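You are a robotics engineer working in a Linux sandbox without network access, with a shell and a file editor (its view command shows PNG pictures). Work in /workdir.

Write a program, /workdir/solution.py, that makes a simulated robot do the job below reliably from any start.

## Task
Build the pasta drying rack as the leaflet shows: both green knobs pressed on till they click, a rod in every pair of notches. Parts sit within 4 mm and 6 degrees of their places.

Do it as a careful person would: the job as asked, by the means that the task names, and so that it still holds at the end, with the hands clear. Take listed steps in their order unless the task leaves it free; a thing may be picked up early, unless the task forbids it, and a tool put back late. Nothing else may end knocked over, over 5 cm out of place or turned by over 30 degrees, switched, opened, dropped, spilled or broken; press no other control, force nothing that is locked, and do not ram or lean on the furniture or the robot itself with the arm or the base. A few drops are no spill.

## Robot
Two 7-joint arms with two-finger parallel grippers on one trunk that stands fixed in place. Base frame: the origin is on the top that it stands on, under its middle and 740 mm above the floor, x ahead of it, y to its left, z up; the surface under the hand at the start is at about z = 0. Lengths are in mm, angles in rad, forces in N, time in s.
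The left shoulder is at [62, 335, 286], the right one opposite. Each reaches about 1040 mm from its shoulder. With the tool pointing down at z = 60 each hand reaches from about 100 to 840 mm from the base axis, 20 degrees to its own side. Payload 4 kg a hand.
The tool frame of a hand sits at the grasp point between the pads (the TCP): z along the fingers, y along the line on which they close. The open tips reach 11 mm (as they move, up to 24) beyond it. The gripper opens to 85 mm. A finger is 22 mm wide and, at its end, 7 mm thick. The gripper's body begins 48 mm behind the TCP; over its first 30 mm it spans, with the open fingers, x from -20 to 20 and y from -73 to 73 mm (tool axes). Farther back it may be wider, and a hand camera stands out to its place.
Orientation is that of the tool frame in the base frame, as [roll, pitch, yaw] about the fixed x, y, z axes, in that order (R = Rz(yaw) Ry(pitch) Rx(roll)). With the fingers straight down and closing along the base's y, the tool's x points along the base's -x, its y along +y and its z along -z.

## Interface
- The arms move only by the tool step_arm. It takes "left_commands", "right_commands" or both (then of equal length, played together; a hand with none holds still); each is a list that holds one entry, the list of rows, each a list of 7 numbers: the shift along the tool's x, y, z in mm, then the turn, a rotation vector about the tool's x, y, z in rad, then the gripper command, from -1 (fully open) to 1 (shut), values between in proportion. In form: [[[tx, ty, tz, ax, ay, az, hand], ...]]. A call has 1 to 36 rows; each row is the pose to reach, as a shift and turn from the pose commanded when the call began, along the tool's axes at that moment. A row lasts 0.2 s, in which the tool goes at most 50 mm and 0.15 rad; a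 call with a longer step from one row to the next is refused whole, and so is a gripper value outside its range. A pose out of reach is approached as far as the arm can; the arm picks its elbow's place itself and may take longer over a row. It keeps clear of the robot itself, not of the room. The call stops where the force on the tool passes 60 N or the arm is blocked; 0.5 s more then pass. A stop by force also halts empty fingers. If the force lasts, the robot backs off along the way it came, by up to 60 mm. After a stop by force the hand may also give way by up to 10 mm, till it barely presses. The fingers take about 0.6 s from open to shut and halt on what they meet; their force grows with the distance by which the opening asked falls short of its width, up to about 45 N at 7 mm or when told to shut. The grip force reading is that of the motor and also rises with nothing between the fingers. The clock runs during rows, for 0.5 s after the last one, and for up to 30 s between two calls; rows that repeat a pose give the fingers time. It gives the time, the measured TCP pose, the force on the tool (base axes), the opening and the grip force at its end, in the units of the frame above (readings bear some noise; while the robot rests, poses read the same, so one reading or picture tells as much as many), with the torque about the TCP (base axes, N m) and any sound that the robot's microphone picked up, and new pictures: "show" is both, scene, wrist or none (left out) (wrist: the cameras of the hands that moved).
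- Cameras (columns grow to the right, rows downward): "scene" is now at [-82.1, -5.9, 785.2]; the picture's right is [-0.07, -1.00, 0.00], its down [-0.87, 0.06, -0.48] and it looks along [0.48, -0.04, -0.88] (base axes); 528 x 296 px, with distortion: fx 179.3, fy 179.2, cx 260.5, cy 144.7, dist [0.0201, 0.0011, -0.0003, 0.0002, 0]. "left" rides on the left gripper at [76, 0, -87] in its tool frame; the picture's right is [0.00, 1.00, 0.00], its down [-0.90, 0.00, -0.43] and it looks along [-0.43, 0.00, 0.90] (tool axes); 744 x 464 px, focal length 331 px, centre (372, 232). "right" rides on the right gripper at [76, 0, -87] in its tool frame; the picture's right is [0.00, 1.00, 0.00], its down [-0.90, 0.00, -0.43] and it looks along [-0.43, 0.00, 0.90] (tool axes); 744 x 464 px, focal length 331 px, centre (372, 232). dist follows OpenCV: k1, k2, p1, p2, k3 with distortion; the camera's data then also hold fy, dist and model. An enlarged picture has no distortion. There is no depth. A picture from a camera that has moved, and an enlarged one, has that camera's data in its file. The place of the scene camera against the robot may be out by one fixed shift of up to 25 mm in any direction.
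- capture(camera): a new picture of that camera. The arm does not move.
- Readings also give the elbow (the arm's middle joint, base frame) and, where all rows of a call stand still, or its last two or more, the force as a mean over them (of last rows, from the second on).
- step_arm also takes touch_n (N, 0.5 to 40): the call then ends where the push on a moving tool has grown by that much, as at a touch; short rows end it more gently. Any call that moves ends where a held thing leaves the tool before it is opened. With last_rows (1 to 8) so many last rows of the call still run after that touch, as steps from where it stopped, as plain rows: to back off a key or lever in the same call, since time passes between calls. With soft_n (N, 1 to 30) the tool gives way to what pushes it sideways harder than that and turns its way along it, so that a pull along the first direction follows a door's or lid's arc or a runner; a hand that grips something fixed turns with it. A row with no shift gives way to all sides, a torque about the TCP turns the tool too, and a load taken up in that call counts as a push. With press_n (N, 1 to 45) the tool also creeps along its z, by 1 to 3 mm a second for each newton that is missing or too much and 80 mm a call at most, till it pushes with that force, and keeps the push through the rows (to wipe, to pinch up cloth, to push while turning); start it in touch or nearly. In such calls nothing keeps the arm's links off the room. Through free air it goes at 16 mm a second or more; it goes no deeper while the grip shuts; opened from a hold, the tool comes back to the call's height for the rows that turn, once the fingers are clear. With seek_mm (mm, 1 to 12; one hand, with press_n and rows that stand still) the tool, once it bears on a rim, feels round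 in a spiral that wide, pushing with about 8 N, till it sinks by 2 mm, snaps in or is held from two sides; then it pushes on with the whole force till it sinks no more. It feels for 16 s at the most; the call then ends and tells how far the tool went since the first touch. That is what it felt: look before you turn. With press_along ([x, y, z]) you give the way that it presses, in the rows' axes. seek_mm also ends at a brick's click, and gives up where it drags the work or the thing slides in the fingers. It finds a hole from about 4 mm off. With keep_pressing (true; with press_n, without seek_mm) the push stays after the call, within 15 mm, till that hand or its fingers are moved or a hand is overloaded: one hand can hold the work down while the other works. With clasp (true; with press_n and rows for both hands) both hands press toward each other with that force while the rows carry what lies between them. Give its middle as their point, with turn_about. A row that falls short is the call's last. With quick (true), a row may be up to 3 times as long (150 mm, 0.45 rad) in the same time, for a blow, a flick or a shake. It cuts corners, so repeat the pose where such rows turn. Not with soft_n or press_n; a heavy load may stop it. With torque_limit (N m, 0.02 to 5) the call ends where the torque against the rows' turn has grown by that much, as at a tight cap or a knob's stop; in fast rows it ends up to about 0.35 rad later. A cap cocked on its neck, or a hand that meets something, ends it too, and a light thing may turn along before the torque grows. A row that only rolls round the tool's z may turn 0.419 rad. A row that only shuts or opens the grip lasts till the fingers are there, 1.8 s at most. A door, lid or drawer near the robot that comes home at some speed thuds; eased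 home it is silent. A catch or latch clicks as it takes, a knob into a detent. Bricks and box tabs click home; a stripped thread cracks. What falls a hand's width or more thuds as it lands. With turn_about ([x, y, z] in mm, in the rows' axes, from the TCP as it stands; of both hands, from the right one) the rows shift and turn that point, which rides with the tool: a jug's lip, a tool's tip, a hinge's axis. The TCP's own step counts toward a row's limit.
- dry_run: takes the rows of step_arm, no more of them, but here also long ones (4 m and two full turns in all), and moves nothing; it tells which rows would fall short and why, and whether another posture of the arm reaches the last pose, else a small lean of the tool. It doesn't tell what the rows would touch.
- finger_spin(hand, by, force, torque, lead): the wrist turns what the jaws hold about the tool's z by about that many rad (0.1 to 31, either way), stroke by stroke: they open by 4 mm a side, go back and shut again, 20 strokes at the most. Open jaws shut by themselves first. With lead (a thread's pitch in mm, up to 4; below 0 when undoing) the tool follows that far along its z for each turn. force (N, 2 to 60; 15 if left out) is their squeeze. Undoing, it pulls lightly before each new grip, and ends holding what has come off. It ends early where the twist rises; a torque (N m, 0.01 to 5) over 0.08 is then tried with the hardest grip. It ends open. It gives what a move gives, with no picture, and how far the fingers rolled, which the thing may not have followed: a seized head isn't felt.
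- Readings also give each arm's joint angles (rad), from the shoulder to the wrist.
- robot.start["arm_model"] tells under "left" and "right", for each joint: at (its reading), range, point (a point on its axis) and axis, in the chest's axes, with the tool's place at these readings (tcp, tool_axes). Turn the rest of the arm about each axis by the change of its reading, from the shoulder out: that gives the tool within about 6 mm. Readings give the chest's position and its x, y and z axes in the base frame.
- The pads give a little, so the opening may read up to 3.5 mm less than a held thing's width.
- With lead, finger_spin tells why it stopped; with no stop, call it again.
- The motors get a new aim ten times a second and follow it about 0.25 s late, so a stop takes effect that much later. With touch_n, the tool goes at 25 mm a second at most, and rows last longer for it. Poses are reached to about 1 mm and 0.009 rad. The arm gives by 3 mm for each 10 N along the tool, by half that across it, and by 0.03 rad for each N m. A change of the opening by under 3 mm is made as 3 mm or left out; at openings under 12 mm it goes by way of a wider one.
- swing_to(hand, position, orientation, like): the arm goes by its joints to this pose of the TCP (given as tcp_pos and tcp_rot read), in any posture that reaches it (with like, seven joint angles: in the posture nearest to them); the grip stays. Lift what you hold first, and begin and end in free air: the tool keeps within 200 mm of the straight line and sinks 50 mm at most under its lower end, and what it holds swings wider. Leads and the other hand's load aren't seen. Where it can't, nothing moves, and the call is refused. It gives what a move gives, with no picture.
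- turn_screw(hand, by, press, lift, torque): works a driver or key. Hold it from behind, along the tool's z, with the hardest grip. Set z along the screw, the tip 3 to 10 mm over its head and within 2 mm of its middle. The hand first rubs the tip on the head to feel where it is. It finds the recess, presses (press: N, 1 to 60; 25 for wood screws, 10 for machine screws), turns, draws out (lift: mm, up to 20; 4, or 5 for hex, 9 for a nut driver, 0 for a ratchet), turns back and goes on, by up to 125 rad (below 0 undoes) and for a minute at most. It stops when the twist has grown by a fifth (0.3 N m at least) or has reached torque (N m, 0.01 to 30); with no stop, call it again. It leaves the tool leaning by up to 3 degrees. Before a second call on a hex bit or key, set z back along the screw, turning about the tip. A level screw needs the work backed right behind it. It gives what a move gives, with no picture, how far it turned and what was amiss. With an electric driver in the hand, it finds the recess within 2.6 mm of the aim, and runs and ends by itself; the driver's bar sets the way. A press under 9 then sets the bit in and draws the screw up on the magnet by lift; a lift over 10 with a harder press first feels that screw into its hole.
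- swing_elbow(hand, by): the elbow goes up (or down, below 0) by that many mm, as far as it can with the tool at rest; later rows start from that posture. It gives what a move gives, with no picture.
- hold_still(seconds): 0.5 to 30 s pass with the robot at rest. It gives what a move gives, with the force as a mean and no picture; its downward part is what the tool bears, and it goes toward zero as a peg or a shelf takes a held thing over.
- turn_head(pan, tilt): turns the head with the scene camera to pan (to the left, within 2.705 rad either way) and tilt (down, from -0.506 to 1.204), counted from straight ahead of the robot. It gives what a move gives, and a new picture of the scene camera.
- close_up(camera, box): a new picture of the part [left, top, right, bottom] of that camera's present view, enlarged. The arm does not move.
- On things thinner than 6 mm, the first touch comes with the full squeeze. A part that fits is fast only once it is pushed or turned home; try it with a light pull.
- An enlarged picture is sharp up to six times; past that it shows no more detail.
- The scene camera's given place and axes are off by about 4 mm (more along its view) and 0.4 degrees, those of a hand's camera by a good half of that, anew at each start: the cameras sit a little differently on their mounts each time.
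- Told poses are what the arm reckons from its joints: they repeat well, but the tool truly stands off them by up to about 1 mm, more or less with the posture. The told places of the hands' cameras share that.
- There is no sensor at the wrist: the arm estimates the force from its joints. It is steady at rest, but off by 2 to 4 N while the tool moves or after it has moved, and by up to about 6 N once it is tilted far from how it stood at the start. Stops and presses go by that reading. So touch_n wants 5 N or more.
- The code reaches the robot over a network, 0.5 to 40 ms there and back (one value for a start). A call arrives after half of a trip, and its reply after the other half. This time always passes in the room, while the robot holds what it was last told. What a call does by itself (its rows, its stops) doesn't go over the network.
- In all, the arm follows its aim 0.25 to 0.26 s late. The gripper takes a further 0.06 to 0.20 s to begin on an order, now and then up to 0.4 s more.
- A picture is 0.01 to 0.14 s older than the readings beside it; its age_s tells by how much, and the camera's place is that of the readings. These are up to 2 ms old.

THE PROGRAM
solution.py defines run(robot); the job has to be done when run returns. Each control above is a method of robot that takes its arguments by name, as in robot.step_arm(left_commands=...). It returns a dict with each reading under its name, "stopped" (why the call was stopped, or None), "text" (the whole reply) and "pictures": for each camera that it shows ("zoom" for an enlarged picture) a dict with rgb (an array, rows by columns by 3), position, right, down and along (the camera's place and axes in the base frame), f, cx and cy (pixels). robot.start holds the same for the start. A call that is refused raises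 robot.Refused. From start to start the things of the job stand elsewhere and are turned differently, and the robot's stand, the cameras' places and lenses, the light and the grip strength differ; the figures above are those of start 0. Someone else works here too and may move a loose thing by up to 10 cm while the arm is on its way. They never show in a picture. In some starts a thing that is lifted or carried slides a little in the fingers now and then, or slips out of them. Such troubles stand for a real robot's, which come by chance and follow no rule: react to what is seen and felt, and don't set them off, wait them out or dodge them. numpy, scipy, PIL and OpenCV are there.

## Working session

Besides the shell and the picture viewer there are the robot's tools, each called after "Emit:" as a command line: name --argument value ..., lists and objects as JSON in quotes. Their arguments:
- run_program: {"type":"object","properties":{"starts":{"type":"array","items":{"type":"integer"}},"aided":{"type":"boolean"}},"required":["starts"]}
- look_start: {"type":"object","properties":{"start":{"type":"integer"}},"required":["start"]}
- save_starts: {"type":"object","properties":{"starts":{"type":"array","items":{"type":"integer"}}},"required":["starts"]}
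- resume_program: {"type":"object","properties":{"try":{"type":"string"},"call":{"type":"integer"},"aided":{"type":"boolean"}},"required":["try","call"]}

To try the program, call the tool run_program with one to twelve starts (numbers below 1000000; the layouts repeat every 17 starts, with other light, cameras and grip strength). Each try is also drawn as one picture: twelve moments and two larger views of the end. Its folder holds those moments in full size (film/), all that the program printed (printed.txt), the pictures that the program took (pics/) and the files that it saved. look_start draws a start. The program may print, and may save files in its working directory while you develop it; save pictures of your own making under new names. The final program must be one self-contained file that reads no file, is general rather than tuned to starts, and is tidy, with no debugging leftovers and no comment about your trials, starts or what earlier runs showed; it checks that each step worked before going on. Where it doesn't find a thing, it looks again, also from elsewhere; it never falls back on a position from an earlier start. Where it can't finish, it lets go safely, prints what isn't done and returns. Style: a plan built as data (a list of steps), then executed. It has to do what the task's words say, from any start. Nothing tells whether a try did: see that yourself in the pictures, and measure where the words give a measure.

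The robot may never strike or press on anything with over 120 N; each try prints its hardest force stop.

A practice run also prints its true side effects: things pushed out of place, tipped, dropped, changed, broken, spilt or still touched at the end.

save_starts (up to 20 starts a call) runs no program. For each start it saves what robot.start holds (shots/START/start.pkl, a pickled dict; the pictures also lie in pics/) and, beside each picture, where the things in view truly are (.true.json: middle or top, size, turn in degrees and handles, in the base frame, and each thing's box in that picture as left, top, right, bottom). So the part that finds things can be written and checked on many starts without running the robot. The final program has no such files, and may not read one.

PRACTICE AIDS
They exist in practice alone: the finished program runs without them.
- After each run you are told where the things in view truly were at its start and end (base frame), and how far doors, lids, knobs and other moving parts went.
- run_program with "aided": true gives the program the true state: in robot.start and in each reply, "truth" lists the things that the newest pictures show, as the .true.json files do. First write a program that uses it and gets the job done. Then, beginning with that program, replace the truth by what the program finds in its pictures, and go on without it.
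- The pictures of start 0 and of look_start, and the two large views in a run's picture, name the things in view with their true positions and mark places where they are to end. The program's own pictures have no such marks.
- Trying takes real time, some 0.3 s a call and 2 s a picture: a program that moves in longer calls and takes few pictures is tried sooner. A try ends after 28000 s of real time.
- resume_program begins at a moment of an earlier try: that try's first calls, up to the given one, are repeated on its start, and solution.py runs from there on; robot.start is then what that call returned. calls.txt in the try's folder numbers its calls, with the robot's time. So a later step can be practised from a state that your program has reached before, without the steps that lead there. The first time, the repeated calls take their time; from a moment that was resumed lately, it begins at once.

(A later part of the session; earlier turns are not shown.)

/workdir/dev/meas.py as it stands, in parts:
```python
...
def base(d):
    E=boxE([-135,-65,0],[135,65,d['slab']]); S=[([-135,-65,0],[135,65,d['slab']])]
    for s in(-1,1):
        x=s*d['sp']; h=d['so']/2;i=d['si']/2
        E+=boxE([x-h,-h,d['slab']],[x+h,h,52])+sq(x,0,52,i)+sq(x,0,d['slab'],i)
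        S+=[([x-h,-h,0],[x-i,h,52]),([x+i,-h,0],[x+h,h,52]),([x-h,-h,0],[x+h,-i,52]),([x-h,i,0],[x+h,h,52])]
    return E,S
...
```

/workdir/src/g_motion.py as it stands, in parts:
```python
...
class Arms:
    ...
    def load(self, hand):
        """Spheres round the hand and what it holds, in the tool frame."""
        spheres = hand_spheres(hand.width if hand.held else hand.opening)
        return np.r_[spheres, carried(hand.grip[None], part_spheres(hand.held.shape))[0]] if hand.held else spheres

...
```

Emit:
run_program --starts '[133,134,135,136,137,138,139,140,141,142,143,144]'

```text
start 133: the program ran to its end; ended at 827 s after 572 calls; force stops 0; side effects: none; picture: runs/034_start133/film.png
truly, at the start (base frame, mm): marble rack base middle [316.0, -139.0, 26.0], turned 4.0 degrees; rack post middle [468.0, 334.0, 133.0], turned -93.0 degrees; notched arm middle [152.0, 137.0, 13.0], turned 10.0 degrees; rack post middle [464.0, 260.0, 133.0], turned -93.0 degrees; notched arm middle [308.0, 247.0, 21.0], turned -3.0 degrees; tie bar middle [366.0, 244.0, 14.0], turned -93.0 degrees; drying rod middle [211.0, -370.0, 26.0], turned 178.0 degrees; drying rod middle [251.0, -371.0, 26.0], turned 178.0 degrees; drying rod middle [291.0, -372.0, 26.0], turned 178.0 degrees; drying rod middle [331.0, -374.0, 26.0], turned 178.0 degrees; drying rod middle [371.0, -375.0, 26.0], turned 178.0 degrees; drying rod middle [411.0, -376.0, 26.0], turned 178.0 degrees; green knob middle [500.0, 121.0, 21.0], turned 30.0 degrees; green knob middle [240.0, 302.0, 21.0], turned 76.0 degrees; fresh pasta sheet middle [605.0, -440.0, 28.0], its own corners [[539.0, -344.0, 26.0], [540.0, -535.0, 27.0], [669.0, -531.0, 27.0], [669.0,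 -347.0, 27.0]], 100% lying open; pasta board middle [605.0, -440.0, 14.0], turned -90.0 degrees
truly, at the end (base frame, mm): marble rack base middle [316.0, -139.0, 26.0], turned 4.0 degrees; rack post middle [421.0, -131.0, 147.0], turned -86.0 degrees; notched arm middle [421.0, -131.0, 235.0], turned 4.0 degrees; rack post middle [212.0, -146.0, 147.0], turned -176.0 degrees; notched arm middle [212.0, -146.0, 235.0], turned 4.0 degrees; tie bar middle [317.0, -139.0, 254.0], turned 4.0 degrees; drying rod middle [309.0, -28.0, 244.0], turned -86.0 degrees; drying rod middle [323.0, -249.0, 244.0], turned 94.0 degrees; drying rod middle [311.0, -64.0, 244.0], turned -86.0 degrees; drying rod middle [323.0, -213.0, 244.0], turned -86.0 degrees; drying rod middle [314.0, -99.0, 244.0], turned -86.0 degrees; drying rod middle [319.0, -178.0, 244.0], turned -86.0 degrees; green knob middle [211.0, -146.0, 274.0], turned 4.0 degrees; green knob middle [421.0, -131.0, 274.0], turned 0.0 degrees
The rack is built.

start 134: the program ran to its end; ended at 981 s after 687 calls; force stops 0; side effects: none; picture: runs/034_start134/film.png
truly, at the start (base frame, mm): marble rack base middle [322.0, 5.0, 26.0], turned 31.0 degrees; rack post middle [443.0, 424.0, 133.0], turned -88.0 degrees; notched arm middle [223.0, 373.0, 21.0], turned 180.0 degrees; rack post middle [445.0, 349.0, 133.0], turned -88.0 degrees; notched arm middle [310.0, 374.0, 21.0], turned 17.0 degrees; tie bar middle [383.0, 312.0, 14.0], turned -88.0 degrees; drying rod middle [192.0, -374.0, 26.0], turned -167.0 degrees; drying rod middle [231.0, -365.0, 26.0], turned -167.0 degrees; drying rod middle [270.0, -355.0, 26.0], turned -167.0 degrees; drying rod middle [309.0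, -346.0, 26.0], turned -167.0 degrees; drying rod middle [348.0, -337.0, 26.0], turned -167.0 degrees; drying rod middle [387.0, -327.0, 26.0], turned -167.0 degrees; green knob middle [319.0, 214.0, 21.0], turned -1.0 degrees; fresh pasta sheet middle [605.0, -340.0, 28.0], its own corners [[539.0, -244.0, 26.0], [539.0, -435.0, 27.0], [669.0, -431.0, 27.0], [669.0, -247.0, 27.0]], 100% lying open; pasta board middle [605.0, -340.0, 14.0], turned -90.0 degrees; rod board middle [313.0, -345.0, 13.0], turned -77.0 degrees
truly, at the end (base frame, mm): marble rack base middle [322.0, 5.0, 26.0], turned 31.0 degrees; rack post middle [412.0, 60.0, 147.0], turned -149.0 degrees; notched arm middle [232.0, -49.0, 235.0], turned -149.0 degrees; rack post middle [232.0, -49.0, 147.0], turned -149.0 degrees; notched arm middle [412.0, 60.0, 235.0], turned 31.0 degrees; tie bar middle [322.0, 6.0, 254.0], turned -149.0 degrees; drying rod middle [265.0, 99.0, 244.0], turned -59.0 degrees; drying rod middle [379.0, -88.0, 244.0], turned 121.0 degrees; drying rod middle [283.0, 69.0, 244.0], turned 121.0 degrees; drying rod middle [361.0, -58.0, 244.0], turned -59.0 degrees; drying rod middle [301.0, 40.0, 244.0], turned -59.0 degrees; drying rod middle [342.0, -29.0, 244.0], turned -59.0 degrees; green knob middle [232.0, -49.0, 275.0], turned -11.0 degrees; green knob middle [412.0, 60.0, 274.0], turned 90.0 degrees
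Setback: a move fell short.
The rack is built.

start 135: the program ran to its end; ended at 917 s after 661 calls; force stops 0; side effects: none; picture: runs/034_start135/film.png
truly, at the start (base frame, mm): marble rack base middle [294.0, 246.0, 26.0], turned -175.0 degrees; rack post middle [446.0, 601.0, 133.0], turned -85.0 degrees; notched arm middle [194.0, 503.0, 21.0], turned 36.0 degrees; rack post middle [453.0, 526.0, 133.0], turned -85.0 degrees; notched arm middle [301.0, 492.0, 21.0], turned 5.0 degrees; tie bar middle [358.0, 497.0, 14.0], turned -85.0 degrees; drying rod middle [195.0, -48.0, 26.0], turned 180.0 degrees; drying rod middle [235.0, -48.0, 26.0], turned 180.0 degrees; drying rod middle [275.0, -48.0, 26.0], turned 180.0 degrees; drying rod middle [315.0, -49.0, 26.0], turned 180.0 degrees; drying rod middle [355.0, -49.0, 26.0], turned 180.0 degrees; drying rod middle [395.0, -49.0, 26.0], turned 180.0 degrees; green knob middle [473.0, 301.0, 13.0], turned 125.0 degrees; green knob middle [419.0, 367.0, 21.0], turned 97.0 degrees; post board middle [351.0, 496.0, 13.0], turned -85.0 degrees; rod board middle [319.0, -49.0, 13.0], turned -90.0 degrees
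truly, at the end (base frame, mm): marble rack base middle [294.0, 246.0, 26.0], turned -175.0 degrees; rack post middle [189.0, 237.0, 147.0], turned -175.0 degrees; notched arm middle [399.0, 255.0, 235.0], turned 5.0 degrees; rack post middle [399.0, 255.0, 147.0], turned -175.0 degrees; notched arm middle [190.0, 237.0, 235.0], turned -175.0 degrees; tie bar middle [294.0, 246.0, 254.0], turned 5.0 degrees; drying rod middle [291.0, 286.0, 244.0], turned 95.0 degrees; drying rod middle [304.0, 136.0, 244.0], turned -85.0 degrees; drying rod middle [285.0, 356.0, 244.0], turned -85.0 degrees; drying rod middle [298.0, 206.0, 244.0], turned 95.0 degrees; drying rod middle [288.0, 321.0, 244.0], turned -85.0 degrees; drying rod middle [301.0, 171.0, 244.0], turned -85.0 degrees; green knob middle [189.0, 237.0, 274.0], turned -108.0 degrees; green knob middle [399.0, 255.0, 274.0], turned -34.0 degrees
Setback: the base isn't where it was.
The rack is built.

start 136: the program ran to its end; ended at 989 s after 665 calls; force stops 0; side effects: none; picture: runs/034_start136/film.png
truly, at the start (base frame, mm): marble rack base middle [307.0, -72.0, 26.0], turned -85.0 degrees; rack post middle [436.0, 384.0, 133.0], turned -85.0 degrees; notched arm middle [204.0, 275.0, 21.0], turned -154.0 degrees; rack post middle [443.0, 310.0, 133.0], turned -85.0 degrees; notched arm middle [290.0, 276.0, 21.0], turned 5.0 degrees; tie bar middle [347.0, 281.0, 14.0], turned -85.0 degrees; drying rod middle [235.0, -394.0, 26.0], turned 180.0 degrees; drying rod middle [275.0, -394.0, 26.0], turned 180.0 degrees; drying rod middle [315.0, -394.0, 26.0], turned 180.0 degrees; drying rod middle [355.0, -394.0, 26.0], turned 180.0 degrees; drying rod middle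 [395.0, -394.0, 26.0], turned 180.0 degrees; drying rod middle [435.0, -394.0, 26.0], turned 180.0 degrees; green knob middle [467.0, 38.0, 13.0], turned 34.0 degrees; green knob middle [498.0, 186.0, 21.0], turned 74.0 degrees; drying rack leaflet middle [631.0, -83.0, 133.0], turned -90.0 degrees; rod board middle [359.0, -394.0, 13.0], turned -90.0 degrees
truly, at the end (base frame, mm): marble rack base middle [307.0, -72.0, 26.0], turned -85.0 degrees; rack post middle [297.0, 33.0, 147.0], turned -175.0 degrees; notched arm middle [315.0, -177.0, 235.0], turned 95.0 degrees; rack post middle [315.0, -177.0, 147.0], turned -175.0 degrees; notched arm middle [298.0, 33.0, 235.0], turned -85.0 degrees; tie bar middle [306.0, -72.0, 254.0], turned -85.0 degrees; drying rod middle [197.0, -82.0, 244.0], turned -175.0 degrees; drying rod middle [415.0, -64.0, 244.0], turned 5.0 degrees; drying rod middle [231.0, -79.0, 244.0], turned -176.0 degrees; drying rod middle [381.0, -66.0, 244.0], turned 5.0 degrees; drying rod middle [266.0, -76.0, 244.0], turned -175.0 degrees; drying rod middle [346.0, -69.0, 244.0], turned -175.0 degrees; green knob middle [297.0, 33.0, 274.0], turned -6.0 degrees; green knob middle [315.0, -177.0, 274.0], turned 80.0 degrees
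Setback: the fingers met something.
The rack is built.

start 137: the program ran to its end; ended at 757 s after 561 calls; force stops 0; side effects: none; picture: runs/034_start137/film.png
truly, at the start (base frame, mm): marble rack base middle [345.0, -184.0, 26.0], turned -141.0 degrees; rack post middle [467.0, 225.0, 133.0], turned -89.0 degrees; notched arm middle [248.0, 128.0, 21.0], turned 1.0 degrees; rack post middle [467.0, 150.0, 133.0], turned -89.0 degrees; notched arm middle [313.0, 128.0, 21.0], turned 1.0 degrees; tie bar middle [370.0, 129.0, 14.0], turned -89.0 degrees; drying rod middle [183.0, -491.0, 26.0], turned 163.0 degrees; drying rod middle [221.0, -503.0, 26.0], turned 163.0 degrees; drying rod middle [260.0, -514.0, 26.0], turned 163.0 degrees; drying rod middle [298.0, -526.0, 26.0], turned 163.0 degrees; drying rod middle [336.0, -538.0, 26.0], turned 163.0 degrees; drying rod middle [374.0, -550.0, 26.0], turned 163.0 degrees; green knob middle [122.0, 36.0, 13.0], turned 58.0 degrees; green knob middle [410.0, 13.0, 21.0], turned 5.0 degrees; drying rack leaflet middle [630.0, -180.0, 133.0], turned -90.0 degrees; rod board middle [302.0, -528.0, 13.0], turned -107.0 degrees
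truly, at the end (base frame, mm): marble rack base middle [345.0, -184.0, 26.0], turned -141.0 degrees; rack post middle [427.0, -118.0, 147.0], turned -141.0 degrees; notched arm middle [427.0, -118.0, 235.0], turned 39.0 degrees; rack post middle [264.0, -251.0, 147.0], turned -141.0 degrees; notched arm middle [264.0, -252.0, 235.0], turned 39.0 degrees; tie bar middle [345.0, -185.0, 254.0], turned 39.0 degrees; drying rod middle [275.0, -101.0, 244.0], turned 129.0 degrees; drying rod middle [415.0, -270.0, 244.0], turned 129.0 degrees; drying rod middle [297.0, -128.0, 244.0], turned -51.0 degrees; drying rod middle [371.0, -216.0, 244.0], turned -51.0 degrees; drying rod middle [321.0, -154.0, 244.0], turned -51.0 degrees; drying rod middle [393.0, -243.0, 244.0], turned -51.0 degrees; green knob middle [264.0, -251.0, 274.0], turned 23.0 degrees; green knob middle [427.0, -118.0, 274.0], turned -41.0 degrees
The rack is built.

start 138: the program ran to its end; ended at 784 s after 575 calls; force stops 0; side effects: none; picture: runs/034_start138/film.png
truly, at the start (base frame, mm): marble rack base middle [323.0, 21.0, 26.0], turned -83.0 degrees; rack post middle [448.0, 432.0, 133.0], turned -90.0 degrees; notched arm middle [228.0, 338.0, 21.0], turned 0.0 degrees; rack post middle [448.0, 357.0, 133.0], turned -90.0 degrees; notched arm middle [293.0, 338.0, 21.0], turned 0.0 degrees; tie bar middle [389.0, 373.0, 14.0], turned -98.0 degrees; drying rod middle [169.0, -297.0, 26.0], turned 175.0 degrees; drying rod middle [208.0, -301.0, 26.0], turned 175.0 degrees; drying rod middle [248.0, -305.0, 26.0], turned 175.0 degrees; drying rod middle [288.0, -308.0, 26.0], turned 175.0 degrees; drying rod middle [328.0, -312.0, 26.0], turned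 175.0 degrees; drying rod middle [368.0, -315.0, 26.0], turned 175.0 degrees; green knob middle [442.0, -87.0, 13.0], turned -157.0 degrees; green knob middle [489.0, 284.0, 21.0], turned 164.0 degrees; drying rack leaflet middle [630.0, 20.0, 133.0], turned -90.0 degrees; post board middle [343.0, 338.0, 13.0], turned -90.0 degrees
truly, at the end (base frame, mm): marble rack base middle [323.0, 21.0, 26.0], turned -83.0 degrees; rack post middle [310.0, 125.0, 147.0], turned -83.0 degrees; notched arm middle [310.0, 125.0, 235.0], turned -83.0 degrees; rack post middle [336.0, -83.0, 147.0], turned -173.0 degrees; notched arm middle [336.0, -83.0, 235.0], turned -83.0 degrees; tie bar middle [323.0, 21.0, 254.0], turned -83.0 degrees; drying rod middle [214.0, 7.0, 244.0], turned 7.0 degrees; drying rod middle [432.0, 35.0, 244.0], turned -173.0 degrees; drying rod middle [248.0, 12.0, 244.0], turned 7.0 degrees; drying rod middle [397.0, 31.0, 244.0], turned -173.0 degrees; drying rod middle [283.0, 17.0, 244.0], turned 7.0 degrees; drying rod middle [362.0, 27.0, 244.0], turned -173.0 degrees; green knob middle [310.0, 125.0, 274.0], turned 176.0 degrees; green knob middle [336.0, -83.0, 274.0], turned 74.0 degrees
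The rack is built.

start 139: the program ran to its end; ended at 769 s after 582 calls; force stops 0; side effects: none; picture: runs/034_start139/film.png
truly, at the start (base frame, mm): marble rack base middle [347.0, 40.0, 26.0], turned -158.0 degrees; rack post middle [465.0, 486.0, 133.0], turned -90.0 degrees; notched arm middle [204.0, 473.0, 20.0], turned -30.0 degrees; rack post middle [465.0, 411.0, 133.0], turned -90.0 degrees; notched arm middle [310.0, 392.0, 21.0], turned 0.0 degrees; tie bar middle [367.0, 391.0, 14.0], turned -90.0 degrees; drying rod middle [182.0, -306.0, 26.0], turned -165.0 degrees; drying rod middle [220.0, -295.0, 26.0], turned -165.0 degrees; drying rod middle [259.0, -285.0, 26.0], turned -165.0 degrees; drying rod middle [298.0, -275.0, 26.0], turned -165.0 degrees; drying rod middle [336.0, -265.0, 26.0], turned -165.0 degrees; drying rod middle [375.0, -255.0, 26.0], turned -165.0 degrees; green knob middle [331.0, 214.0, 13.0], turned 172.0 degrees; green knob middle [257.0, 211.0, 13.0], turned 85.0 degrees; drying rack leaflet middle [630.0, 70.0, 133.0], turned -90.0 degrees; post board middle [360.0, 391.0, 13.0], turned -90.0 degrees
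truly, at the end (base frame, mm): marble rack base middle [347.0, 40.0, 26.0], turned -158.0 degrees; rack post middle [445.0, 80.0, 147.0], turned -158.0 degrees; notched arm middle [445.0, 80.0, 235.0], turned 22.0 degrees; rack post middle [250.0, 1.0, 147.0], turned -158.0 degrees; notched arm middle [250.0, 1.0, 235.0], turned 22.0 degrees; tie bar middle [347.0, 40.0, 254.0], turned -158.0 degrees; drying rod middle [307.0, 142.0, 244.0], turned 112.0 degrees; drying rod middle [389.0, -61.0, 244.0], turned -68.0 degrees; drying rod middle [320.0, 110.0, 244.0], turned 112.0 degrees; drying rod middle [376.0, -29.0, 244.0], turned 112.0 degrees; drying rod middle [332.0, 78.0, 244.0], turned -68.0 degrees; drying rod middle [363.0, 3.0, 244.0], turned -68.0 degrees; green knob middle [445.0, 80.0, 274.0], turned 70.0 degrees; green knob middle [250.0, 1.0, 274.0], turned 8.0 degrees
The rack is built.

start 140: the program ran to its end; ended at 860 s after 600 calls; force stops 0; side effects: none; picture: runs/034_start140/film.png
truly, at the start (base frame, mm): marble rack base middle [345.0, -35.0, 26.0], turned -101.0 degrees; rack post middle [465.0, 369.0, 133.0], turned -94.0 degrees; notched arm middle [199.0, 294.0, 20.0], turned 149.0 degrees; rack post middle [460.0, 294.0, 133.0], turned -94.0 degrees; notched arm middle [304.0, 284.0, 21.0], turned -4.0 degrees; tie bar middle [380.0, 326.0, 14.0], turned 77.0 degrees; drying rod middle [195.0, -342.0, 26.0], turned 167.0 degrees; drying rod middle [234.0, -351.0, 26.0], turned 167.0 degrees; drying rod middle [273.0, -361.0, 26.0], turned 167.0 degrees; drying rod middle [312.0, -370.0, 26.0], turned 167.0 degrees; drying rod middle [351.0, -379.0, 26.0], turned 167.0 degrees; drying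 rod middle [390.0, -388.0, 26.0], turned 167.0 degrees; green knob middle [384.0, 152.0, 21.0], turned 63.0 degrees; green knob middle [485.0, -141.0, 13.0], turned 0.0 degrees; drying rack leaflet middle [626.0, -25.0, 133.0], turned -90.0 degrees; fresh pasta sheet middle [605.0, -390.0, 28.0], its own corners [[539.0, -294.0, 26.0], [539.0, -485.0, 27.0], [669.0, -481.0, 27.0], [669.0, -297.0, 27.0]], 100% lying open
truly, at the end (base frame, mm): marble rack base middle [345.0, -35.0, 26.0], turned -101.0 degrees; rack post middle [364.0, 68.0, 147.0], turned -101.0 degrees; notched arm middle [364.0, 68.0, 235.0], turned -100.0 degrees; rack post middle [325.0, -138.0, 147.0], turned -101.0 degrees; notched arm middle [325.0, -138.0, 235.0], turned -101.0 degrees; tie bar middle [344.0, -35.0, 254.0], turned 79.0 degrees; drying rod middle [305.0, -29.0, 244.0], turned 169.0 degrees; drying rod middle [271.0, -21.0, 244.0], turned 169.0 degrees; drying rod middle [453.0, -56.0, 244.0], turned -11.0 degrees; drying rod middle [236.0, -16.0, 244.0], turned -11.0 degrees; drying rod middle [418.0, -49.0, 244.0], turned 169.0 degrees; drying rod middle [384.0, -43.0, 244.0], turned 169.0 degrees; green knob middle [325.0, -138.0, 274.0], turned 29.0 degrees; green knob middle [364.0, 68.0, 274.0], turned 14.0 degrees
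The rack is built.

start 141: the program ran to its end; ended at 753 s after 570 calls; force stops 0; side effects: none; picture: runs/034_start141/film.png
truly, at the start (base frame, mm): marble rack base middle [313.0, 39.0, 26.0], turned -146.0 degrees; rack post middle [463.0, 423.0, 133.0], turned -92.0 degrees; notched arm middle [240.0, 333.0, 21.0], turned -2.0 degrees; rack post middle [461.0, 348.0, 133.0], turned -92.0 degrees; notched arm middle [305.0, 332.0, 21.0], turned -2.0 degrees; tie bar middle [400.0, 348.0, 14.0], turned 98.0 degrees; drying rod middle [184.0, -343.0, 26.0], turned -163.0 degrees; drying rod middle [223.0, -331.0, 26.0], turned -163.0 degrees; drying rod middle [261.0, -319.0, 26.0], turned -163.0 degrees; drying rod middle [299.0, -308.0, 26.0], turned -163.0 degrees; drying rod middle [337.0, -296.0, 26.0], turned -163.0 degrees; drying rod middle [376.0, -284.0, 26.0], turned -163.0 degrees; green knob middle [485.0, 223.0, 21.0], turned 39.0 degrees; green knob middle [492.0, 114.0, 13.0], turned 168.0 degrees; post board middle [355.0, 330.0, 13.0], turned -92.0 degrees; fresh pasta sheet middle [605.0, -340.0, 28.0], its own corners [[539.0, -244.0, 26.0], [539.0, -435.0, 27.0], [669.0, -431.0, 27.0], [669.0, -247.0, 27.0]], 100% lying open
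truly, at the end (base frame, mm): marble rack base middle [313.0, 39.0, 26.0], turned -146.0 degrees; rack post middle [400.0, 97.0, 147.0], turned -146.0 degrees; notched arm middle [400.0, 97.0, 235.0], turned 34.0 degrees; rack post middle [226.0, -20.0, 147.0], turned -146.0 degrees; notched arm middle [225.0, -20.0, 235.0], turned 34.0 degrees; tie bar middle [313.0, 39.0, 254.0], turned 34.0 degrees; drying rod middle [250.0, 129.0, 244.0], turned 124.0 degrees; drying rod middle [373.0, -53.0, 244.0], turned -56.0 degrees; drying rod middle [271.0, 100.0, 244.0], turned 124.0 degrees; drying rod middle [354.0, -24.0, 244.0], turned -56.0 degrees; drying rod middle [290.0, 71.0, 244.0], turned -56.0 degrees; drying rod middle [335.0, 6.0, 244.0], turned 124.0 degrees; green knob middle [226.0, -20.0, 274.0], turned -16.0 degrees; green knob middle [400.0, 97.0, 274.0], turned 145.0 degrees
The rack is built.

start 142: the program ran to its end; ended at 804 s after 591 calls; force stops 0; side effects: none; picture: runs/034_start142/film.png
truly, at the start (base frame, mm): marble rack base middle [326.0, 45.0, 26.0], turned 171.0 degrees; rack post middle [466.0, 445.0, 133.0], turned -88.0 degrees; notched arm middle [249.0, 343.0, 21.0], turned 2.0 degrees; rack post middle [468.0, 370.0, 133.0], turned -88.0 degrees; notched arm middle [314.0, 345.0, 21.0], turned 2.0 degrees; tie bar middle [371.0, 347.0, 14.0], turned -88.0 degrees; drying rod middle [210.0, -283.0, 26.0], turned 172.0 degrees; drying rod middle [250.0, -289.0, 26.0], turned 172.0 degrees; drying rod middle [289.0, -294.0, 26.0], turned 172.0 degrees; drying rod middle [329.0, -300.0, 26.0], turned 172.0 degrees; drying rod middle [369.0, -305.0, 26.0], turned 172.0 degrees; drying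 rod middle [408.0, -311.0, 26.0], turned 172.0 degrees; green knob middle [56.0, 87.0, 13.0], turned -38.0 degrees; green knob middle [409.0, 487.0, 21.0], turned 111.0 degrees; fresh pasta sheet middle [605.0, -340.0, 28.0], its own corners [[539.0, -244.0, 26.0], [539.0, -435.0, 27.0], [669.0, -431.0, 27.0], [669.0, -247.0, 27.0]], 100% lying open; pasta board middle [605.0, -340.0, 14.0], turned -90.0 degrees
truly, at the end (base frame, mm): marble rack base middle [326.0, 45.0, 26.0], turned 171.0 degrees; rack post middle [223.0, 62.0, 147.0], turned 171.0 degrees; notched arm middle [430.0, 29.0, 235.0], turned -9.0 degrees; rack post middle [430.0, 29.0, 147.0], turned -99.0 degrees; notched arm middle [222.0, 62.0, 235.0], turned -9.0 degrees; tie bar middle [327.0, 46.0, 254.0], turned 171.0 degrees; drying rod middle [309.0, -63.0, 244.0], turned -99.0 degrees; drying rod middle [343.0, 155.0, 244.0], turned 81.0 degrees; drying rod middle [314.0, -29.0, 244.0], turned -99.0 degrees; drying rod middle [337.0, 120.0, 244.0], turned 81.0 degrees; drying rod middle [319.0, 6.0, 244.0], turned -99.0 degrees; drying rod middle [332.0, 85.0, 244.0], turned -99.0 degrees; green knob middle [223.0, 62.0, 274.0], turned -50.0 degrees; green knob middle [430.0, 29.0, 274.0], turned -11.0 degrees
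The rack is built.

start 143: the program ran to its end; ended at 804 s after 587 calls; force stops 0; side effects: none; picture: runs/034_start143/film.png
truly, at the start (base frame, mm): marble rack base middle [306.0, 28.0, 26.0], turned 178.0 degrees; rack post middle [425.0, 442.0, 133.0], turned -88.0 degrees; notched arm middle [208.0, 340.0, 21.0], turned 2.0 degrees; rack post middle [428.0, 367.0, 133.0], turned -88.0 degrees; notched arm middle [310.0, 377.0, 21.0], turned 1.0 degrees; tie bar middle [366.0, 339.0, 14.0], turned 95.0 degrees; drying rod middle [197.0, -292.0, 26.0], turned 161.0 degrees; drying rod middle [235.0, -305.0, 26.0], turned 161.0 degrees; drying rod middle [273.0, -318.0, 26.0], turned 161.0 degrees; drying rod middle [310.0, -331.0, 26.0], turned 161.0 degrees; drying rod middle [348.0, -344.0, 26.0], turned 161.0 degrees; drying rod middle [386.0, -357.0, 26.0], turned 161.0 degrees; green knob middle [425.0, 157.0, 13.0], turned 136.0 degrees; green knob middle [525.0, 295.0, 13.0], turned 41.0 degrees; drying rack leaflet middle [630.0, 20.0, 133.0], turned -90.0 degrees; rod board middle [314.0, -333.0, 13.0], turned -109.0 degrees
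truly, at the end (base frame, mm): marble rack base middle [306.0, 28.0, 26.0], turned 178.0 degrees; rack post middle [201.0, 31.0, 147.0], turned 178.0 degrees; notched arm middle [411.0, 25.0, 235.0], turned -1.0 degrees; rack post middle [411.0, 25.0, 147.0], turned -92.0 degrees; notched arm middle [201.0, 31.0, 235.0], turned -2.0 degrees; tie bar middle [306.0, 27.0, 254.0], turned -2.0 degrees; drying rod middle [308.0, 68.0, 244.0], turned 88.0 degrees; drying rod middle [310.0, 138.0, 244.0], turned 88.0 degrees; drying rod middle [304.0, -82.0, 244.0], turned 88.0 degrees; drying rod middle [305.0, -47.0, 244.0], turned -92.0 degrees; drying rod middle [309.0, 102.0, 244.0], turned -92.0 degrees; drying rod middle [305.0, -13.0, 244.0], turned -92.0 degrees; green knob middle [201.0, 31.0, 274.0], turned 45.0 degrees; green knob middle [411.0, 25.0, 274.0], turned -42.0 degrees
The rack is built.

start 144: the program ran to its end; ended at 826 s after 578 calls; force stops 0; side effects: none; picture: runs/034_start144/film.png
truly, at the start (base frame, mm): marble rack base middle [351.0, -9.0, 26.0], turned 12.0 degrees; rack post middle [444.0, 459.0, 133.0], turned -85.0 degrees; notched arm middle [405.0, 483.0, 21.0], turned 0.0 degrees; rack post middle [450.0, 384.0, 133.0], turned -85.0 degrees; notched arm middle [297.0, 352.0, 21.0], turned 5.0 degrees; tie bar middle [354.0, 357.0, 14.0], turned -85.0 degrees; drying rod middle [180.0, -286.0, 26.0], turned -176.0 degrees; drying rod middle [219.0, -283.0, 26.0], turned -176.0 degrees; drying rod middle [259.0, -280.0, 26.0], turned -176.0 degrees; drying rod middle [299.0, -278.0, 26.0], turned -176.0 degrees; drying rod middle [339.0, -275.0, 26.0], turned -176.0 degrees; drying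 rod middle [379.0, -272.0, 26.0], turned -176.0 degrees; green knob middle [297.0, 141.0, 13.0], turned 90.0 degrees; green knob middle [349.0, 149.0, 13.0], turned 68.0 degrees; drying rack leaflet middle [630.0, 20.0, 133.0], turned -90.0 degrees; rod board middle [303.0, -277.0, 13.0], turned -86.0 degrees
truly, at the end (base frame, mm): marble rack base middle [351.0, -9.0, 26.0], turned 12.0 degrees; rack post middle [454.0, 13.0, 147.0], turned -78.0 degrees; notched arm middle [454.0, 13.0, 235.0], turned 12.0 degrees; rack post middle [248.0, -30.0, 147.0], turned -168.0 degrees; notched arm middle [248.0, -30.0, 235.0], turned 12.0 degrees; tie bar middle [351.0, -9.0, 254.0], turned -168.0 degrees; drying rod middle [328.0, 99.0, 244.0], turned -78.0 degrees; drying rod middle [374.0, -116.0, 244.0], turned -78.0 degrees; drying rod middle [367.0, -82.0, 244.0], turned -78.0 degrees; drying rod middle [335.0, 65.0, 244.0], turned -78.0 degrees; drying rod middle [343.0, 31.0, 244.0], turned 102.0 degrees; drying rod middle [359.0, -48.0, 244.0], turned -78.0 degrees; green knob middle [454.0, 13.0, 274.0], turned -43.0 degrees; green knob middle [248.0, -30.0, 274.0], turned 41.0 degrees
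The rack is built.
```

```bash
cd /workdir && cat > dev/check034.py <<'E'
import numpy as np
# base(x,y,turn); posts; arms(x,y,z,turn); bar; rods; knobs  -- copied from the truth lines
D={
133:((316,-139,4),[(421,-131,147,-86),(212,-146,147,-176)],[(421,-131,235,4),(212,-146,235,4)],(317,-139,254,4),[(309,-28,244,-86),(323,-249,244,94),(311,-64,244,-86),(323,-213,244,-86),(314,-99,244,-86),(319,-178,244,-86)],[(211,-146,274),(421,-131,274)]),
134:((322,5,31),[(412,60,147,-149),(232,-49,147,-149)],[(232,-49,235,-149),(412,60,235,31)],(322,6,254,-149),[(265,99,244,-59),(379,-88,244,121),(283,69,244,121),(361,-58,244,-59),(301,40,244,-59),(342,-29,244,-59)],[(232,-49,275),(412,60,274)]),
135:((294,246,-175),[(189,237,147,-175),(399,255,147,-175)],[(399,255,235,5),(190,237,235,-175)],(294,246,254,5),[(291,286,244,95),(304,136,244,-85),(285,356,244,-85),(298,206,244,95),(288,321,244,-85),(301,171,244,-85)],[(189,237,274),(399,255,274)]),
136:((307,-72,-85),[(297,33,147,-175),(315,-177,147,-175)],[(315,-177,235,95),(298,33,235,-85)],(306,-72,254,-85),[(197,-82,244,-175),(415,-64,244,5),(231,-79,244,-176),(381,-66,244,5),(266,-76,244,-175),(346,-69,244,-175)],[(297,33,274),(315,-177,274)]),
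137:((345,-184,-141),[(427,-118,147,-141),(264,-251,147,-141)],[(427,-118,235,39),(264,-252,235,39)],(345,-185,254,39),[(275,-101,244,129),(415,-270,244,129),(297,-128,244,-51),(371,-216,244,-51),(321,-154,244,-51),(393,-243,244,-51)],[(264,-251,274),(427,-118,274)]),
138:((323,21,-83),[(310,125,147,-83),(336,-83,147,-173)],[(310,125,235,-83),(336,-83,235,-83)],(323,21,254,-83),[(214,7,244,7),(432,35,244,-173),(248,12,244,7),(397,31,244,-173),(283,17,244,7),(362,27,244,-173)],[(310,125,274),(336,-83,274)]),
139:((347,40,-158),[(445,80,147,-158),(250,1,147,-158)],[(445,80,235,22),(250,1,235,22)],(347,40,254,-158),[(307,142,244,112),(389,-61,244,-68),(320,110,244,112),(376,-29,244,112),(332,78,244,-68),(363,3,244,-68)],[(445,80,274),(250,1,274)]),
140:((345,-35,-101),[(364,68,147,-101),(325,-138,147,-101)],[(364,68,235,-100),(325,-138,235,-101)],(344,-35,254,79),[(305,-29,244,169),(271,-21,244,169),(453,-56,244,-11),(236,-16,244,-11),(418,-49,244,169),(384,-43,244,169)],[(325,-138,274),(364,68,274)]),
141:((313,39,-146),[(400,97,147,-146),(226,-20,147,-146)],[(400,97,235,34),(225,-20,235,34)],(313,39,254,34),[(250,129,244,124),(373,-53,244,-56),(271,100,244,124),(354,-24,244,-56),(290,71,244,-56),(335,6,244,124)],[(226,-20,274),(400,97,274)]),
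142:((326,45,171),[(223,62,147,171),(430,29,147,-99)],[(430,29,235,-9),(222,62,235,-9)],(327,46,254,171),[(309,-63,244,-99),(343,155,244,81),(314,-29,244,-99),(337,120,244,81),(319,6,244,-99),(332,85,244,-99)],[(223,62,274),(430,29,274)]),
143:((306,28,178),[(201,31,147,178),(411,25,147,-92)],[(411,25,235,-1),(201,31,235,-2)],(306,27,254,-2),[(308,68,244,88),(310,138,244,88),(304,-82,244,88),(305,-47,244,-92),(309,102,244,-92),(305,-13,244,-92)],[(201,31,274),(411,25,274)]),
144:((351,-9,12),[(454,13,147,-78),(248,-30,147,-168)],[(454,13,235,12),(248,-30,235,12)],(351,-9,254,-168),[(328,99,244,-78),(374,-116,244,-78),(367,-82,244,-78),(335,65,244,-78),(343,31,244,102),(359,-48,244,-78)],[(454,13,274),(248,-30,274)]),
}
for n,(b,posts,arms,bar,rods,knobs) in D.items():
    a=np.radians(b[2]); R=np.array([[np.cos(a),np.sin(a)],[-np.sin(a),np.cos(a)]]); w={}
    def err(items,goals):
        used=set(); m=0
        for it in items:
            p=np.r_[R@(np.array(it[:2])-b[:2]),it[2]]; d=np.linalg.norm(np.array(goals)-p,axis=1); used.add(d.argmin()); m=max(m,d.min())
        assert len(used)==len(goals); return round(m,1)
    ang=max(abs((t[3]-b[2]+45)%90-45) for t in posts+arms+[bar]+rods)
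    print(n,'post',err(posts,[(s,0,147) for s in(-105,105)]),'arm',err(arms,[(s,0,235) for s in(-105,105)]),'bar',err([bar],[(0,0,254)]),'rod',err(rods,[(0,s,244) for s in(-110,-75,-40,40,75,110)]),'knob',err(knobs,[(s,0,274) for s in(-105,105)]),'deg',ang)
E
python3 dev/check034.py; for n in 134 135 136; do echo == $n; cat runs/034_start$n/printed.txt; ls runs/034_start$n; done
```

```text
133 post 0.8 arm 0.8 bar 1.0 rod 1.9 knob 0.7 deg 0
134 post 0.9 arm 0.9 bar 1.0 rod 1.3 knob 1.0 deg 0
135 post 0.4 arm 0.6 bar 0 rod 0.7 knob 0.4 deg 0
136 post 1.2 arm 1.2 bar 1.0 rod 2.2 knob 1.2 deg 1
137 post 1.1 arm 2.0 bar 1.0 rod 2.6 knob 1.1 deg 0
138 post 0.3 arm 0.3 bar 0 rod 1.3 knob 0.3 deg 0
139 post 0.9 arm 0.9 bar 0 rod 1.3 knob 0.9 deg 0
140 post 1.0 arm 1.0 bar 1.0 rod 2.2 knob 1.0 deg 1
141 post 0.7 arm 1.0 bar 0 rod 1.9 knob 0.7 deg 0
142 post 0.9 arm 0.6 bar 1.4 rod 1.4 knob 0.9 deg 0
143 post 0.7 arm 0.7 bar 1.0 rod 1.8 knob 0.7 deg 1
144 post 0.9 arm 0.9 bar 0 rod 0.9 knob 0.9 deg 0
== 134
Setback: a move fell short.
The rack is built.
calls.txt
film
film.png
pics
printed.txt
solution.py
== 135
Setback: the base isn't where it was.
The rack is built.
calls.txt
film
film.png
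pics
printed.txt
solution.py
== 136
Setback: the fingers met something.
The rack is built.
calls.txt
film
film.png
pics
printed.txt
solution.py
```

View /workdir/runs/034_start134/film.png

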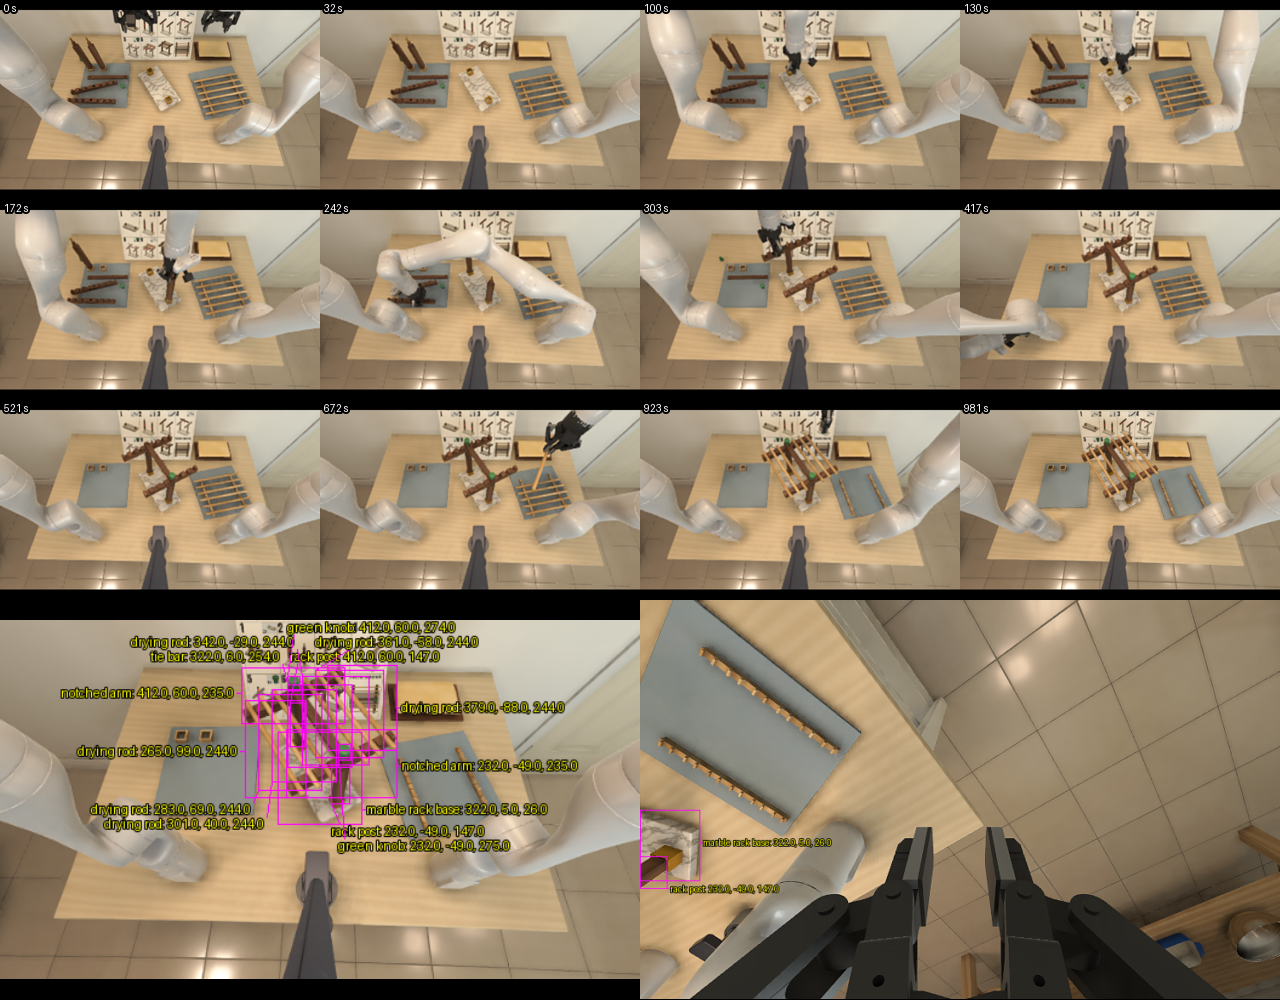

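```bash
cd /workdir && head -5 runs/034_start134/calls.txt; for n in 134 135 136; do echo == $n; awk '{print $4}' runs/034_start$n/calls.txt | sort | uniq -c | tr '\n' ' '; echo; ls runs/034_start$n/pics | wc -l; done; python3 - <<'E'
import glob,json
for n in (134,135,136):
    print('==',n)
    for f in sorted(glob.glob(f'/workdir/runs/034_start{n}/pics/*.json'))[:2]:
        print(f, json.load(open(f)))
E
```

```text
1 4.9 s step_arm
2 7.3 s step_arm
3 9.9 s step_arm
4 11.2 s step_arm
5 12.2 s hold_still
== 134
    134 capture      69 close_up     138 hold_still     344 step_arm       2 swing_to 
412
== 135
    134 capture      71 close_up     138 hold_still     316 step_arm       2 swing_to 
416
== 136
    131 capture      62 close_up     135 hold_still     335 step_arm       2 swing_to 
392
== 134
/workdir/runs/034_start134/pics/000_left.json {'position': [290.4, 85.3, 465.0], 'right': [0.0027, 1.0, 0.0017], 'down': [0.9025, -0.0031, 0.4307], 'along': [0.4307, 0.0004, -0.9025], 'f': 330.8, 'cx': 372.0, 'cy': 232.0, 'age_s': 0.084}
/workdir/runs/034_start134/pics/000_right.json {'position': [406.6, -249.2, 367.3], 'right': [0.0007, 1.0, -0.0014], 'down': [0.9028, -0.0, 0.4302], 'along': [0.4302, -0.0016, -0.9028], 'f': 330.8, 'cx': 372.0, 'cy': 232.0, 'age_s': 0.095}
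== 135
/workdir/runs/034_start135/pics/000_left.json {'position': [390.0, 485.7, 413.9], 'right': [-0.0005, 1.0, 0.0001], 'down': [0.9022, 0.0004, 0.4314], 'along': [0.4314, 0.0003, -0.9022], 'f': 330.8, 'cx': 372.0, 'cy': 232.0, 'age_s': 0.025}
/workdir/runs/034_start135/pics/000_right.json {'position': [300.2, 16.7, 433.0], 'right': [0.0003, 1.0, -0.0006], 'down': [0.9024, -0.0, 0.4309], 'along': [0.4309, -0.0006, -0.9024], 'f': 330.8, 'cx': 372.0, 'cy': 232.0, 'age_s': 0.036}
== 136
/workdir/runs/034_start136/pics/000_left.json {'position': [377.1, 79.6, 428.7], 'right': [-0.0015, 1.0, 0.002], 'down': [0.9035, 0.0005, 0.4286], 'along': [0.4286, 0.0024, -0.9035], 'f': 330.8, 'cx': 372.0, 'cy': 232.0, 'age_s': 0.026}
/workdir/runs/034_start136/pics/000_right.json {'position': [356.8, -405.8, 441.0], 'right': [-0.0006, 1.0, 0.0019], 'down': [0.9035, -0.0003, 0.4288], 'along': [0.4288, 0.002, -0.9035], 'f': 330.8, 'cx': 372.0, 'cy': 232.0, 'age_s': 0.045}
```

```bash
cd /workdir && python3 - <<'E'
import glob,json,os,re
for n in (134,135,136):
    print('==',n)
    calls=[l.split() for l in open(f'/workdir/runs/034_start{n}/calls.txt')]
    # back_off shows as two hold_still calls with no capture after them
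    for i,c in enumerate(calls[:-1]):
        if c[3]=='hold_still' and calls[i+1][3]!='capture': print(' '.join(c),'|',[ (x[1],x[3]) for x in calls[max(i-6,0):i+3]])
    print(sorted(os.listdir(f'/workdir/runs/034_start{n}/pics'))[:14], sorted(os.listdir(f'/workdir/runs/034_start{n}/film')))
E
```

```text
== 134
315 446.8 s hold_still | [('442.0', 'step_arm'), ('443.0', 'hold_still'), ('443.0', 'capture'), ('443.1', 'close_up'), ('444.0', 'step_arm'), ('445.8', 'step_arm'), ('446.8', 'hold_still'), ('447.9', 'hold_still'), ('450.8', 'step_arm')]
316 447.9 s hold_still | [('443.0', 'hold_still'), ('443.0', 'capture'), ('443.1', 'close_up'), ('444.0', 'step_arm'), ('445.8', 'step_arm'), ('446.8', 'hold_still'), ('447.9', 'hold_still'), ('450.8', 'step_arm'), ('454.0', 'step_arm')]
685 975.5 s hold_still | [('957.0', 'step_arm'), ('958.0', 'hold_still'), ('958.0', 'capture'), ('962.9', 'step_arm'), ('964.0', 'hold_still'), ('964.0', 'capture'), ('975.5', 'hold_still'), ('976.5', 'hold_still'), ('981.2', 'step_arm')]
686 976.5 s hold_still | [('958.0', 'hold_still'), ('958.0', 'capture'), ('962.9', 'step_arm'), ('964.0', 'hold_still'), ('964.0', 'capture'), ('975.5', 'hold_still'), ('976.5', 'hold_still'), ('981.2', 'step_arm')]
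['000_left.json', '000_left.png', '000_right.json', '000_right.png', '000_scene.json', '000_scene.png', '007_right.json', '007_right.png', '011_right.json', '011_right.png', '014_right.json', '014_right.png', '018_right.json', '018_right.png'] ['00_0s.png', '01_32s.png', '02_100s.png', '03_130s.png', '04_172s.png', '05_242s.png', '06_303s.png', '07_417s.png', '08_521s.png', '09_672s.png', '10_923s.png', '11_981s.png']
== 135
61 132.6 s hold_still | [('125.3', 'step_arm'), ('126.3', 'hold_still'), ('126.3', 'capture'), ('129.7', 'step_arm'), ('130.7', 'hold_still'), ('130.8', 'capture'), ('132.6', 'hold_still'), ('133.6', 'hold_still'), ('136.5', 'step_arm')]
62 133.6 s hold_still | [('126.3', 'hold_still'), ('126.3', 'capture'), ('129.7', 'step_arm'), ('130.7', 'hold_still'), ('130.8', 'capture'), ('132.6', 'hold_still'), ('133.6', 'hold_still'), ('136.5', 'step_arm'), ('141.7', 'step_arm')]
659 910.3 s hold_still | [('893.6', 'step_arm'), ('894.7', 'hold_still'), ('894.7', 'capture'), ('899.4', 'step_arm'), ('900.5', 'hold_still'), ('900.5', 'capture'), ('910.3', 'hold_still'), ('911.3', 'hold_still'), ('916.8', 'step_arm')]
660 911.3 s hold_still | [('894.7', 'hold_still'), ('894.7', 'capture'), ('899.4', 'step_arm'), ('900.5', 'hold_still'), ('900.5', 'capture'), ('910.3', 'hold_still'), ('911.3', 'hold_still'), ('916.8', 'step_arm')]
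['000_left.json', '000_left.png', '000_right.json', '000_right.png', '000_scene.json', '000_scene.png', '005_right.json', '005_right.png', '009_right.json', '009_right.png', '012_right.json', '012_right.png', '016_right.json', '016_right.png'] ['00_0s.png', '01_28s.png', '02_90s.png', '03_120s.png', '04_159s.png', '05_229s.png', '06_312s.png', '07_386s.png', '08_478s.png', '09_595s.png', '10_773s.png', '11_917s.png']
== 136
144 252.4 s hold_still | [('245.9', 'step_arm'), ('246.9', 'hold_still'), ('246.9', 'capture'), ('248.2', 'step_arm'), ('249.4', 'step_arm'), ('251.3', 'step_arm'), ('252.4', 'hold_still'), ('253.4', 'hold_still'), ('256.4', 'step_arm')]
145 253.4 s hold_still | [('246.9', 'hold_still'), ('246.9', 'capture'), ('248.2', 'step_arm'), ('249.4', 'step_arm'), ('251.3', 'step_arm'), ('252.4', 'hold_still'), ('253.4', 'hold_still'), ('256.4', 'step_arm'), ('263.7', 'step_arm')]
663 982.4 s hold_still | [('963.3', 'step_arm'), ('964.4', 'hold_still'), ('964.4', 'capture'), ('969.9', 'step_arm'), ('971.0', 'hold_still'), ('971.0', 'capture'), ('982.4', 'hold_still'), ('983.4', 'hold_still'), ('989.0', 'step_arm')]
664 983.4 s hold_still | [('964.4', 'hold_still'), ('964.4', 'capture'), ('969.9', 'step_arm'), ('971.0', 'hold_still'), ('971.0', 'capture'), ('982.4', 'hold_still'), ('983.4', 'hold_still'), ('989.0', 'step_arm')]
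['000_left.json', '000_left.png', '000_right.json', '000_right.png', '000_scene.json', '000_scene.png', '008_right.json', '008_right.png', '013_right.json', '013_right.png', '016_right.json', '016_right.png', '020_right.json', '020_right.png'] ['00_0s.png', '01_23s.png', '02_93s.png', '03_120s.png', '04_162s.png', '05_223s.png', '06_279s.png', '07_427s.png', '08_529s.png', '09_654s.png', '10_899s.png', '11_989s.png']
```

```bash
cd /workdir && python3 - <<'E'
import glob,json,os,re,cv2,numpy as np
def pics(n,lo,hi):
    fs=[f for f in sorted(glob.glob(f'/workdir/runs/034_start{n}/pics/*.png')) if lo<=int(os.path.basename(f)[:3])<=hi]
    return fs
rows=[]
for n,lo,hi in ((134,296,345),(136,134,165)):
    fs=pics(n,lo,hi); print(n,[os.path.basename(f) for f in fs])
    for f in fs: print(os.path.basename(f), json.load(open(f[:-4]+'.json'))['position'])
    ims=[]
    for f in fs[:9]:
        im=cv2.resize(cv2.imread(f),(496,309)); cv2.putText(im,f'{n} '+os.path.basename(f),(5,18),0,0.6,(0,0,255),2); ims.append(im)
    while len(ims)<9: ims.append(np.zeros_like(ims[0]))
    cv2.imwrite(f'/workdir/pics/m034_{n}.png',np.vstack([np.hstack(ims[k:k+3]) for k in (0,3,6)]))
E
sed -n 296,335p runs/034_start134/calls.txt | tr '\n' ';'
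```

```text
134 ['306_left.png', '307_zoom.png', '312_left.png', '313_zoom.png', '316_left.png', '317_zoom.png', '323_left.png', '324_zoom.png', '329_left.png', '330_zoom.png', '342_right.png', '343_zoom.png']
306_left.png [343.1, 25.1, 429.3]
307_zoom.png [343.1, 25.1, 429.3]
312_left.png [500.1, 642.5, 209.0]
313_zoom.png [500.1, 642.5, 209.0]
316_left.png [459.3, 612.8, 203.1]
317_zoom.png [459.3, 612.8, 203.1]
323_left.png [504.3, 545.5, 148.1]
324_zoom.png [504.3, 545.5, 148.1]
329_left.png [-0.6, 492.0, 89.6]
330_zoom.png [-0.6, 492.0, 89.6]
342_right.png [184.8, 324.6, 214.3]
343_zoom.png [184.7, 324.6, 214.3]
136 ['136_left.png', '137_zoom.png', '138_zoom.png', '141_left.png', '142_zoom.png', '143_zoom.png', '154_left.png', '162_right.png', '165_right.png']
136_left.png [233.9, 50.5, 391.7]
137_zoom.png [233.9, 50.5, 391.7]
138_zoom.png [233.9, 50.5, 391.7]
141_left.png [221.6, 24.2, 361.1]
142_zoom.png [221.6, 24.2, 361.1]
143_zoom.png [221.6, 24.2, 361.1]
154_left.png [223.3, 22.3, 397.4]
162_right.png [337.7, 298.9, 229.9]
165_right.png [287.6, 294.0, 219.5]
296 415.9 s capture;297 416.0 s close_up;298 416.9 s step_arm;299 419.2 s step_arm;300 420.5 s step_arm;301 422.0 s step_arm;302 428.5 s step_arm;303 436.3 s step_arm;304 437.4 s step_arm;305 439.9 s step_arm;306 440.9 s hold_still;307 440.9 s capture;308 441.0 s close_up;309 442.0 s step_arm;310 443.0 s hold_still;311 443.0 s capture;312 443.1 s close_up;313 444.0 s step_arm;314 445.8 s step_arm;315 446.8 s hold_still;316 447.9 s hold_still;317 450.8 s step_arm;318 454.0 s step_arm;319 459.9 s step_arm;320 461.2 s step_arm;321 466.6 s step_arm;322 467.6 s hold_still;323 467.7 s capture;324 472.4 s step_arm;325 476.4 s swing_to;326 477.4 s hold_still;327 477.4 s capture;328 482.6 s step_arm;329 483.6 s step_arm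;330 489.1 s step_arm;331 490.2 s hold_still;332 490.2 s capture;333 494.6 s step_arm;334 498.5 s swing_to;335 499.5 s hold_still;
```

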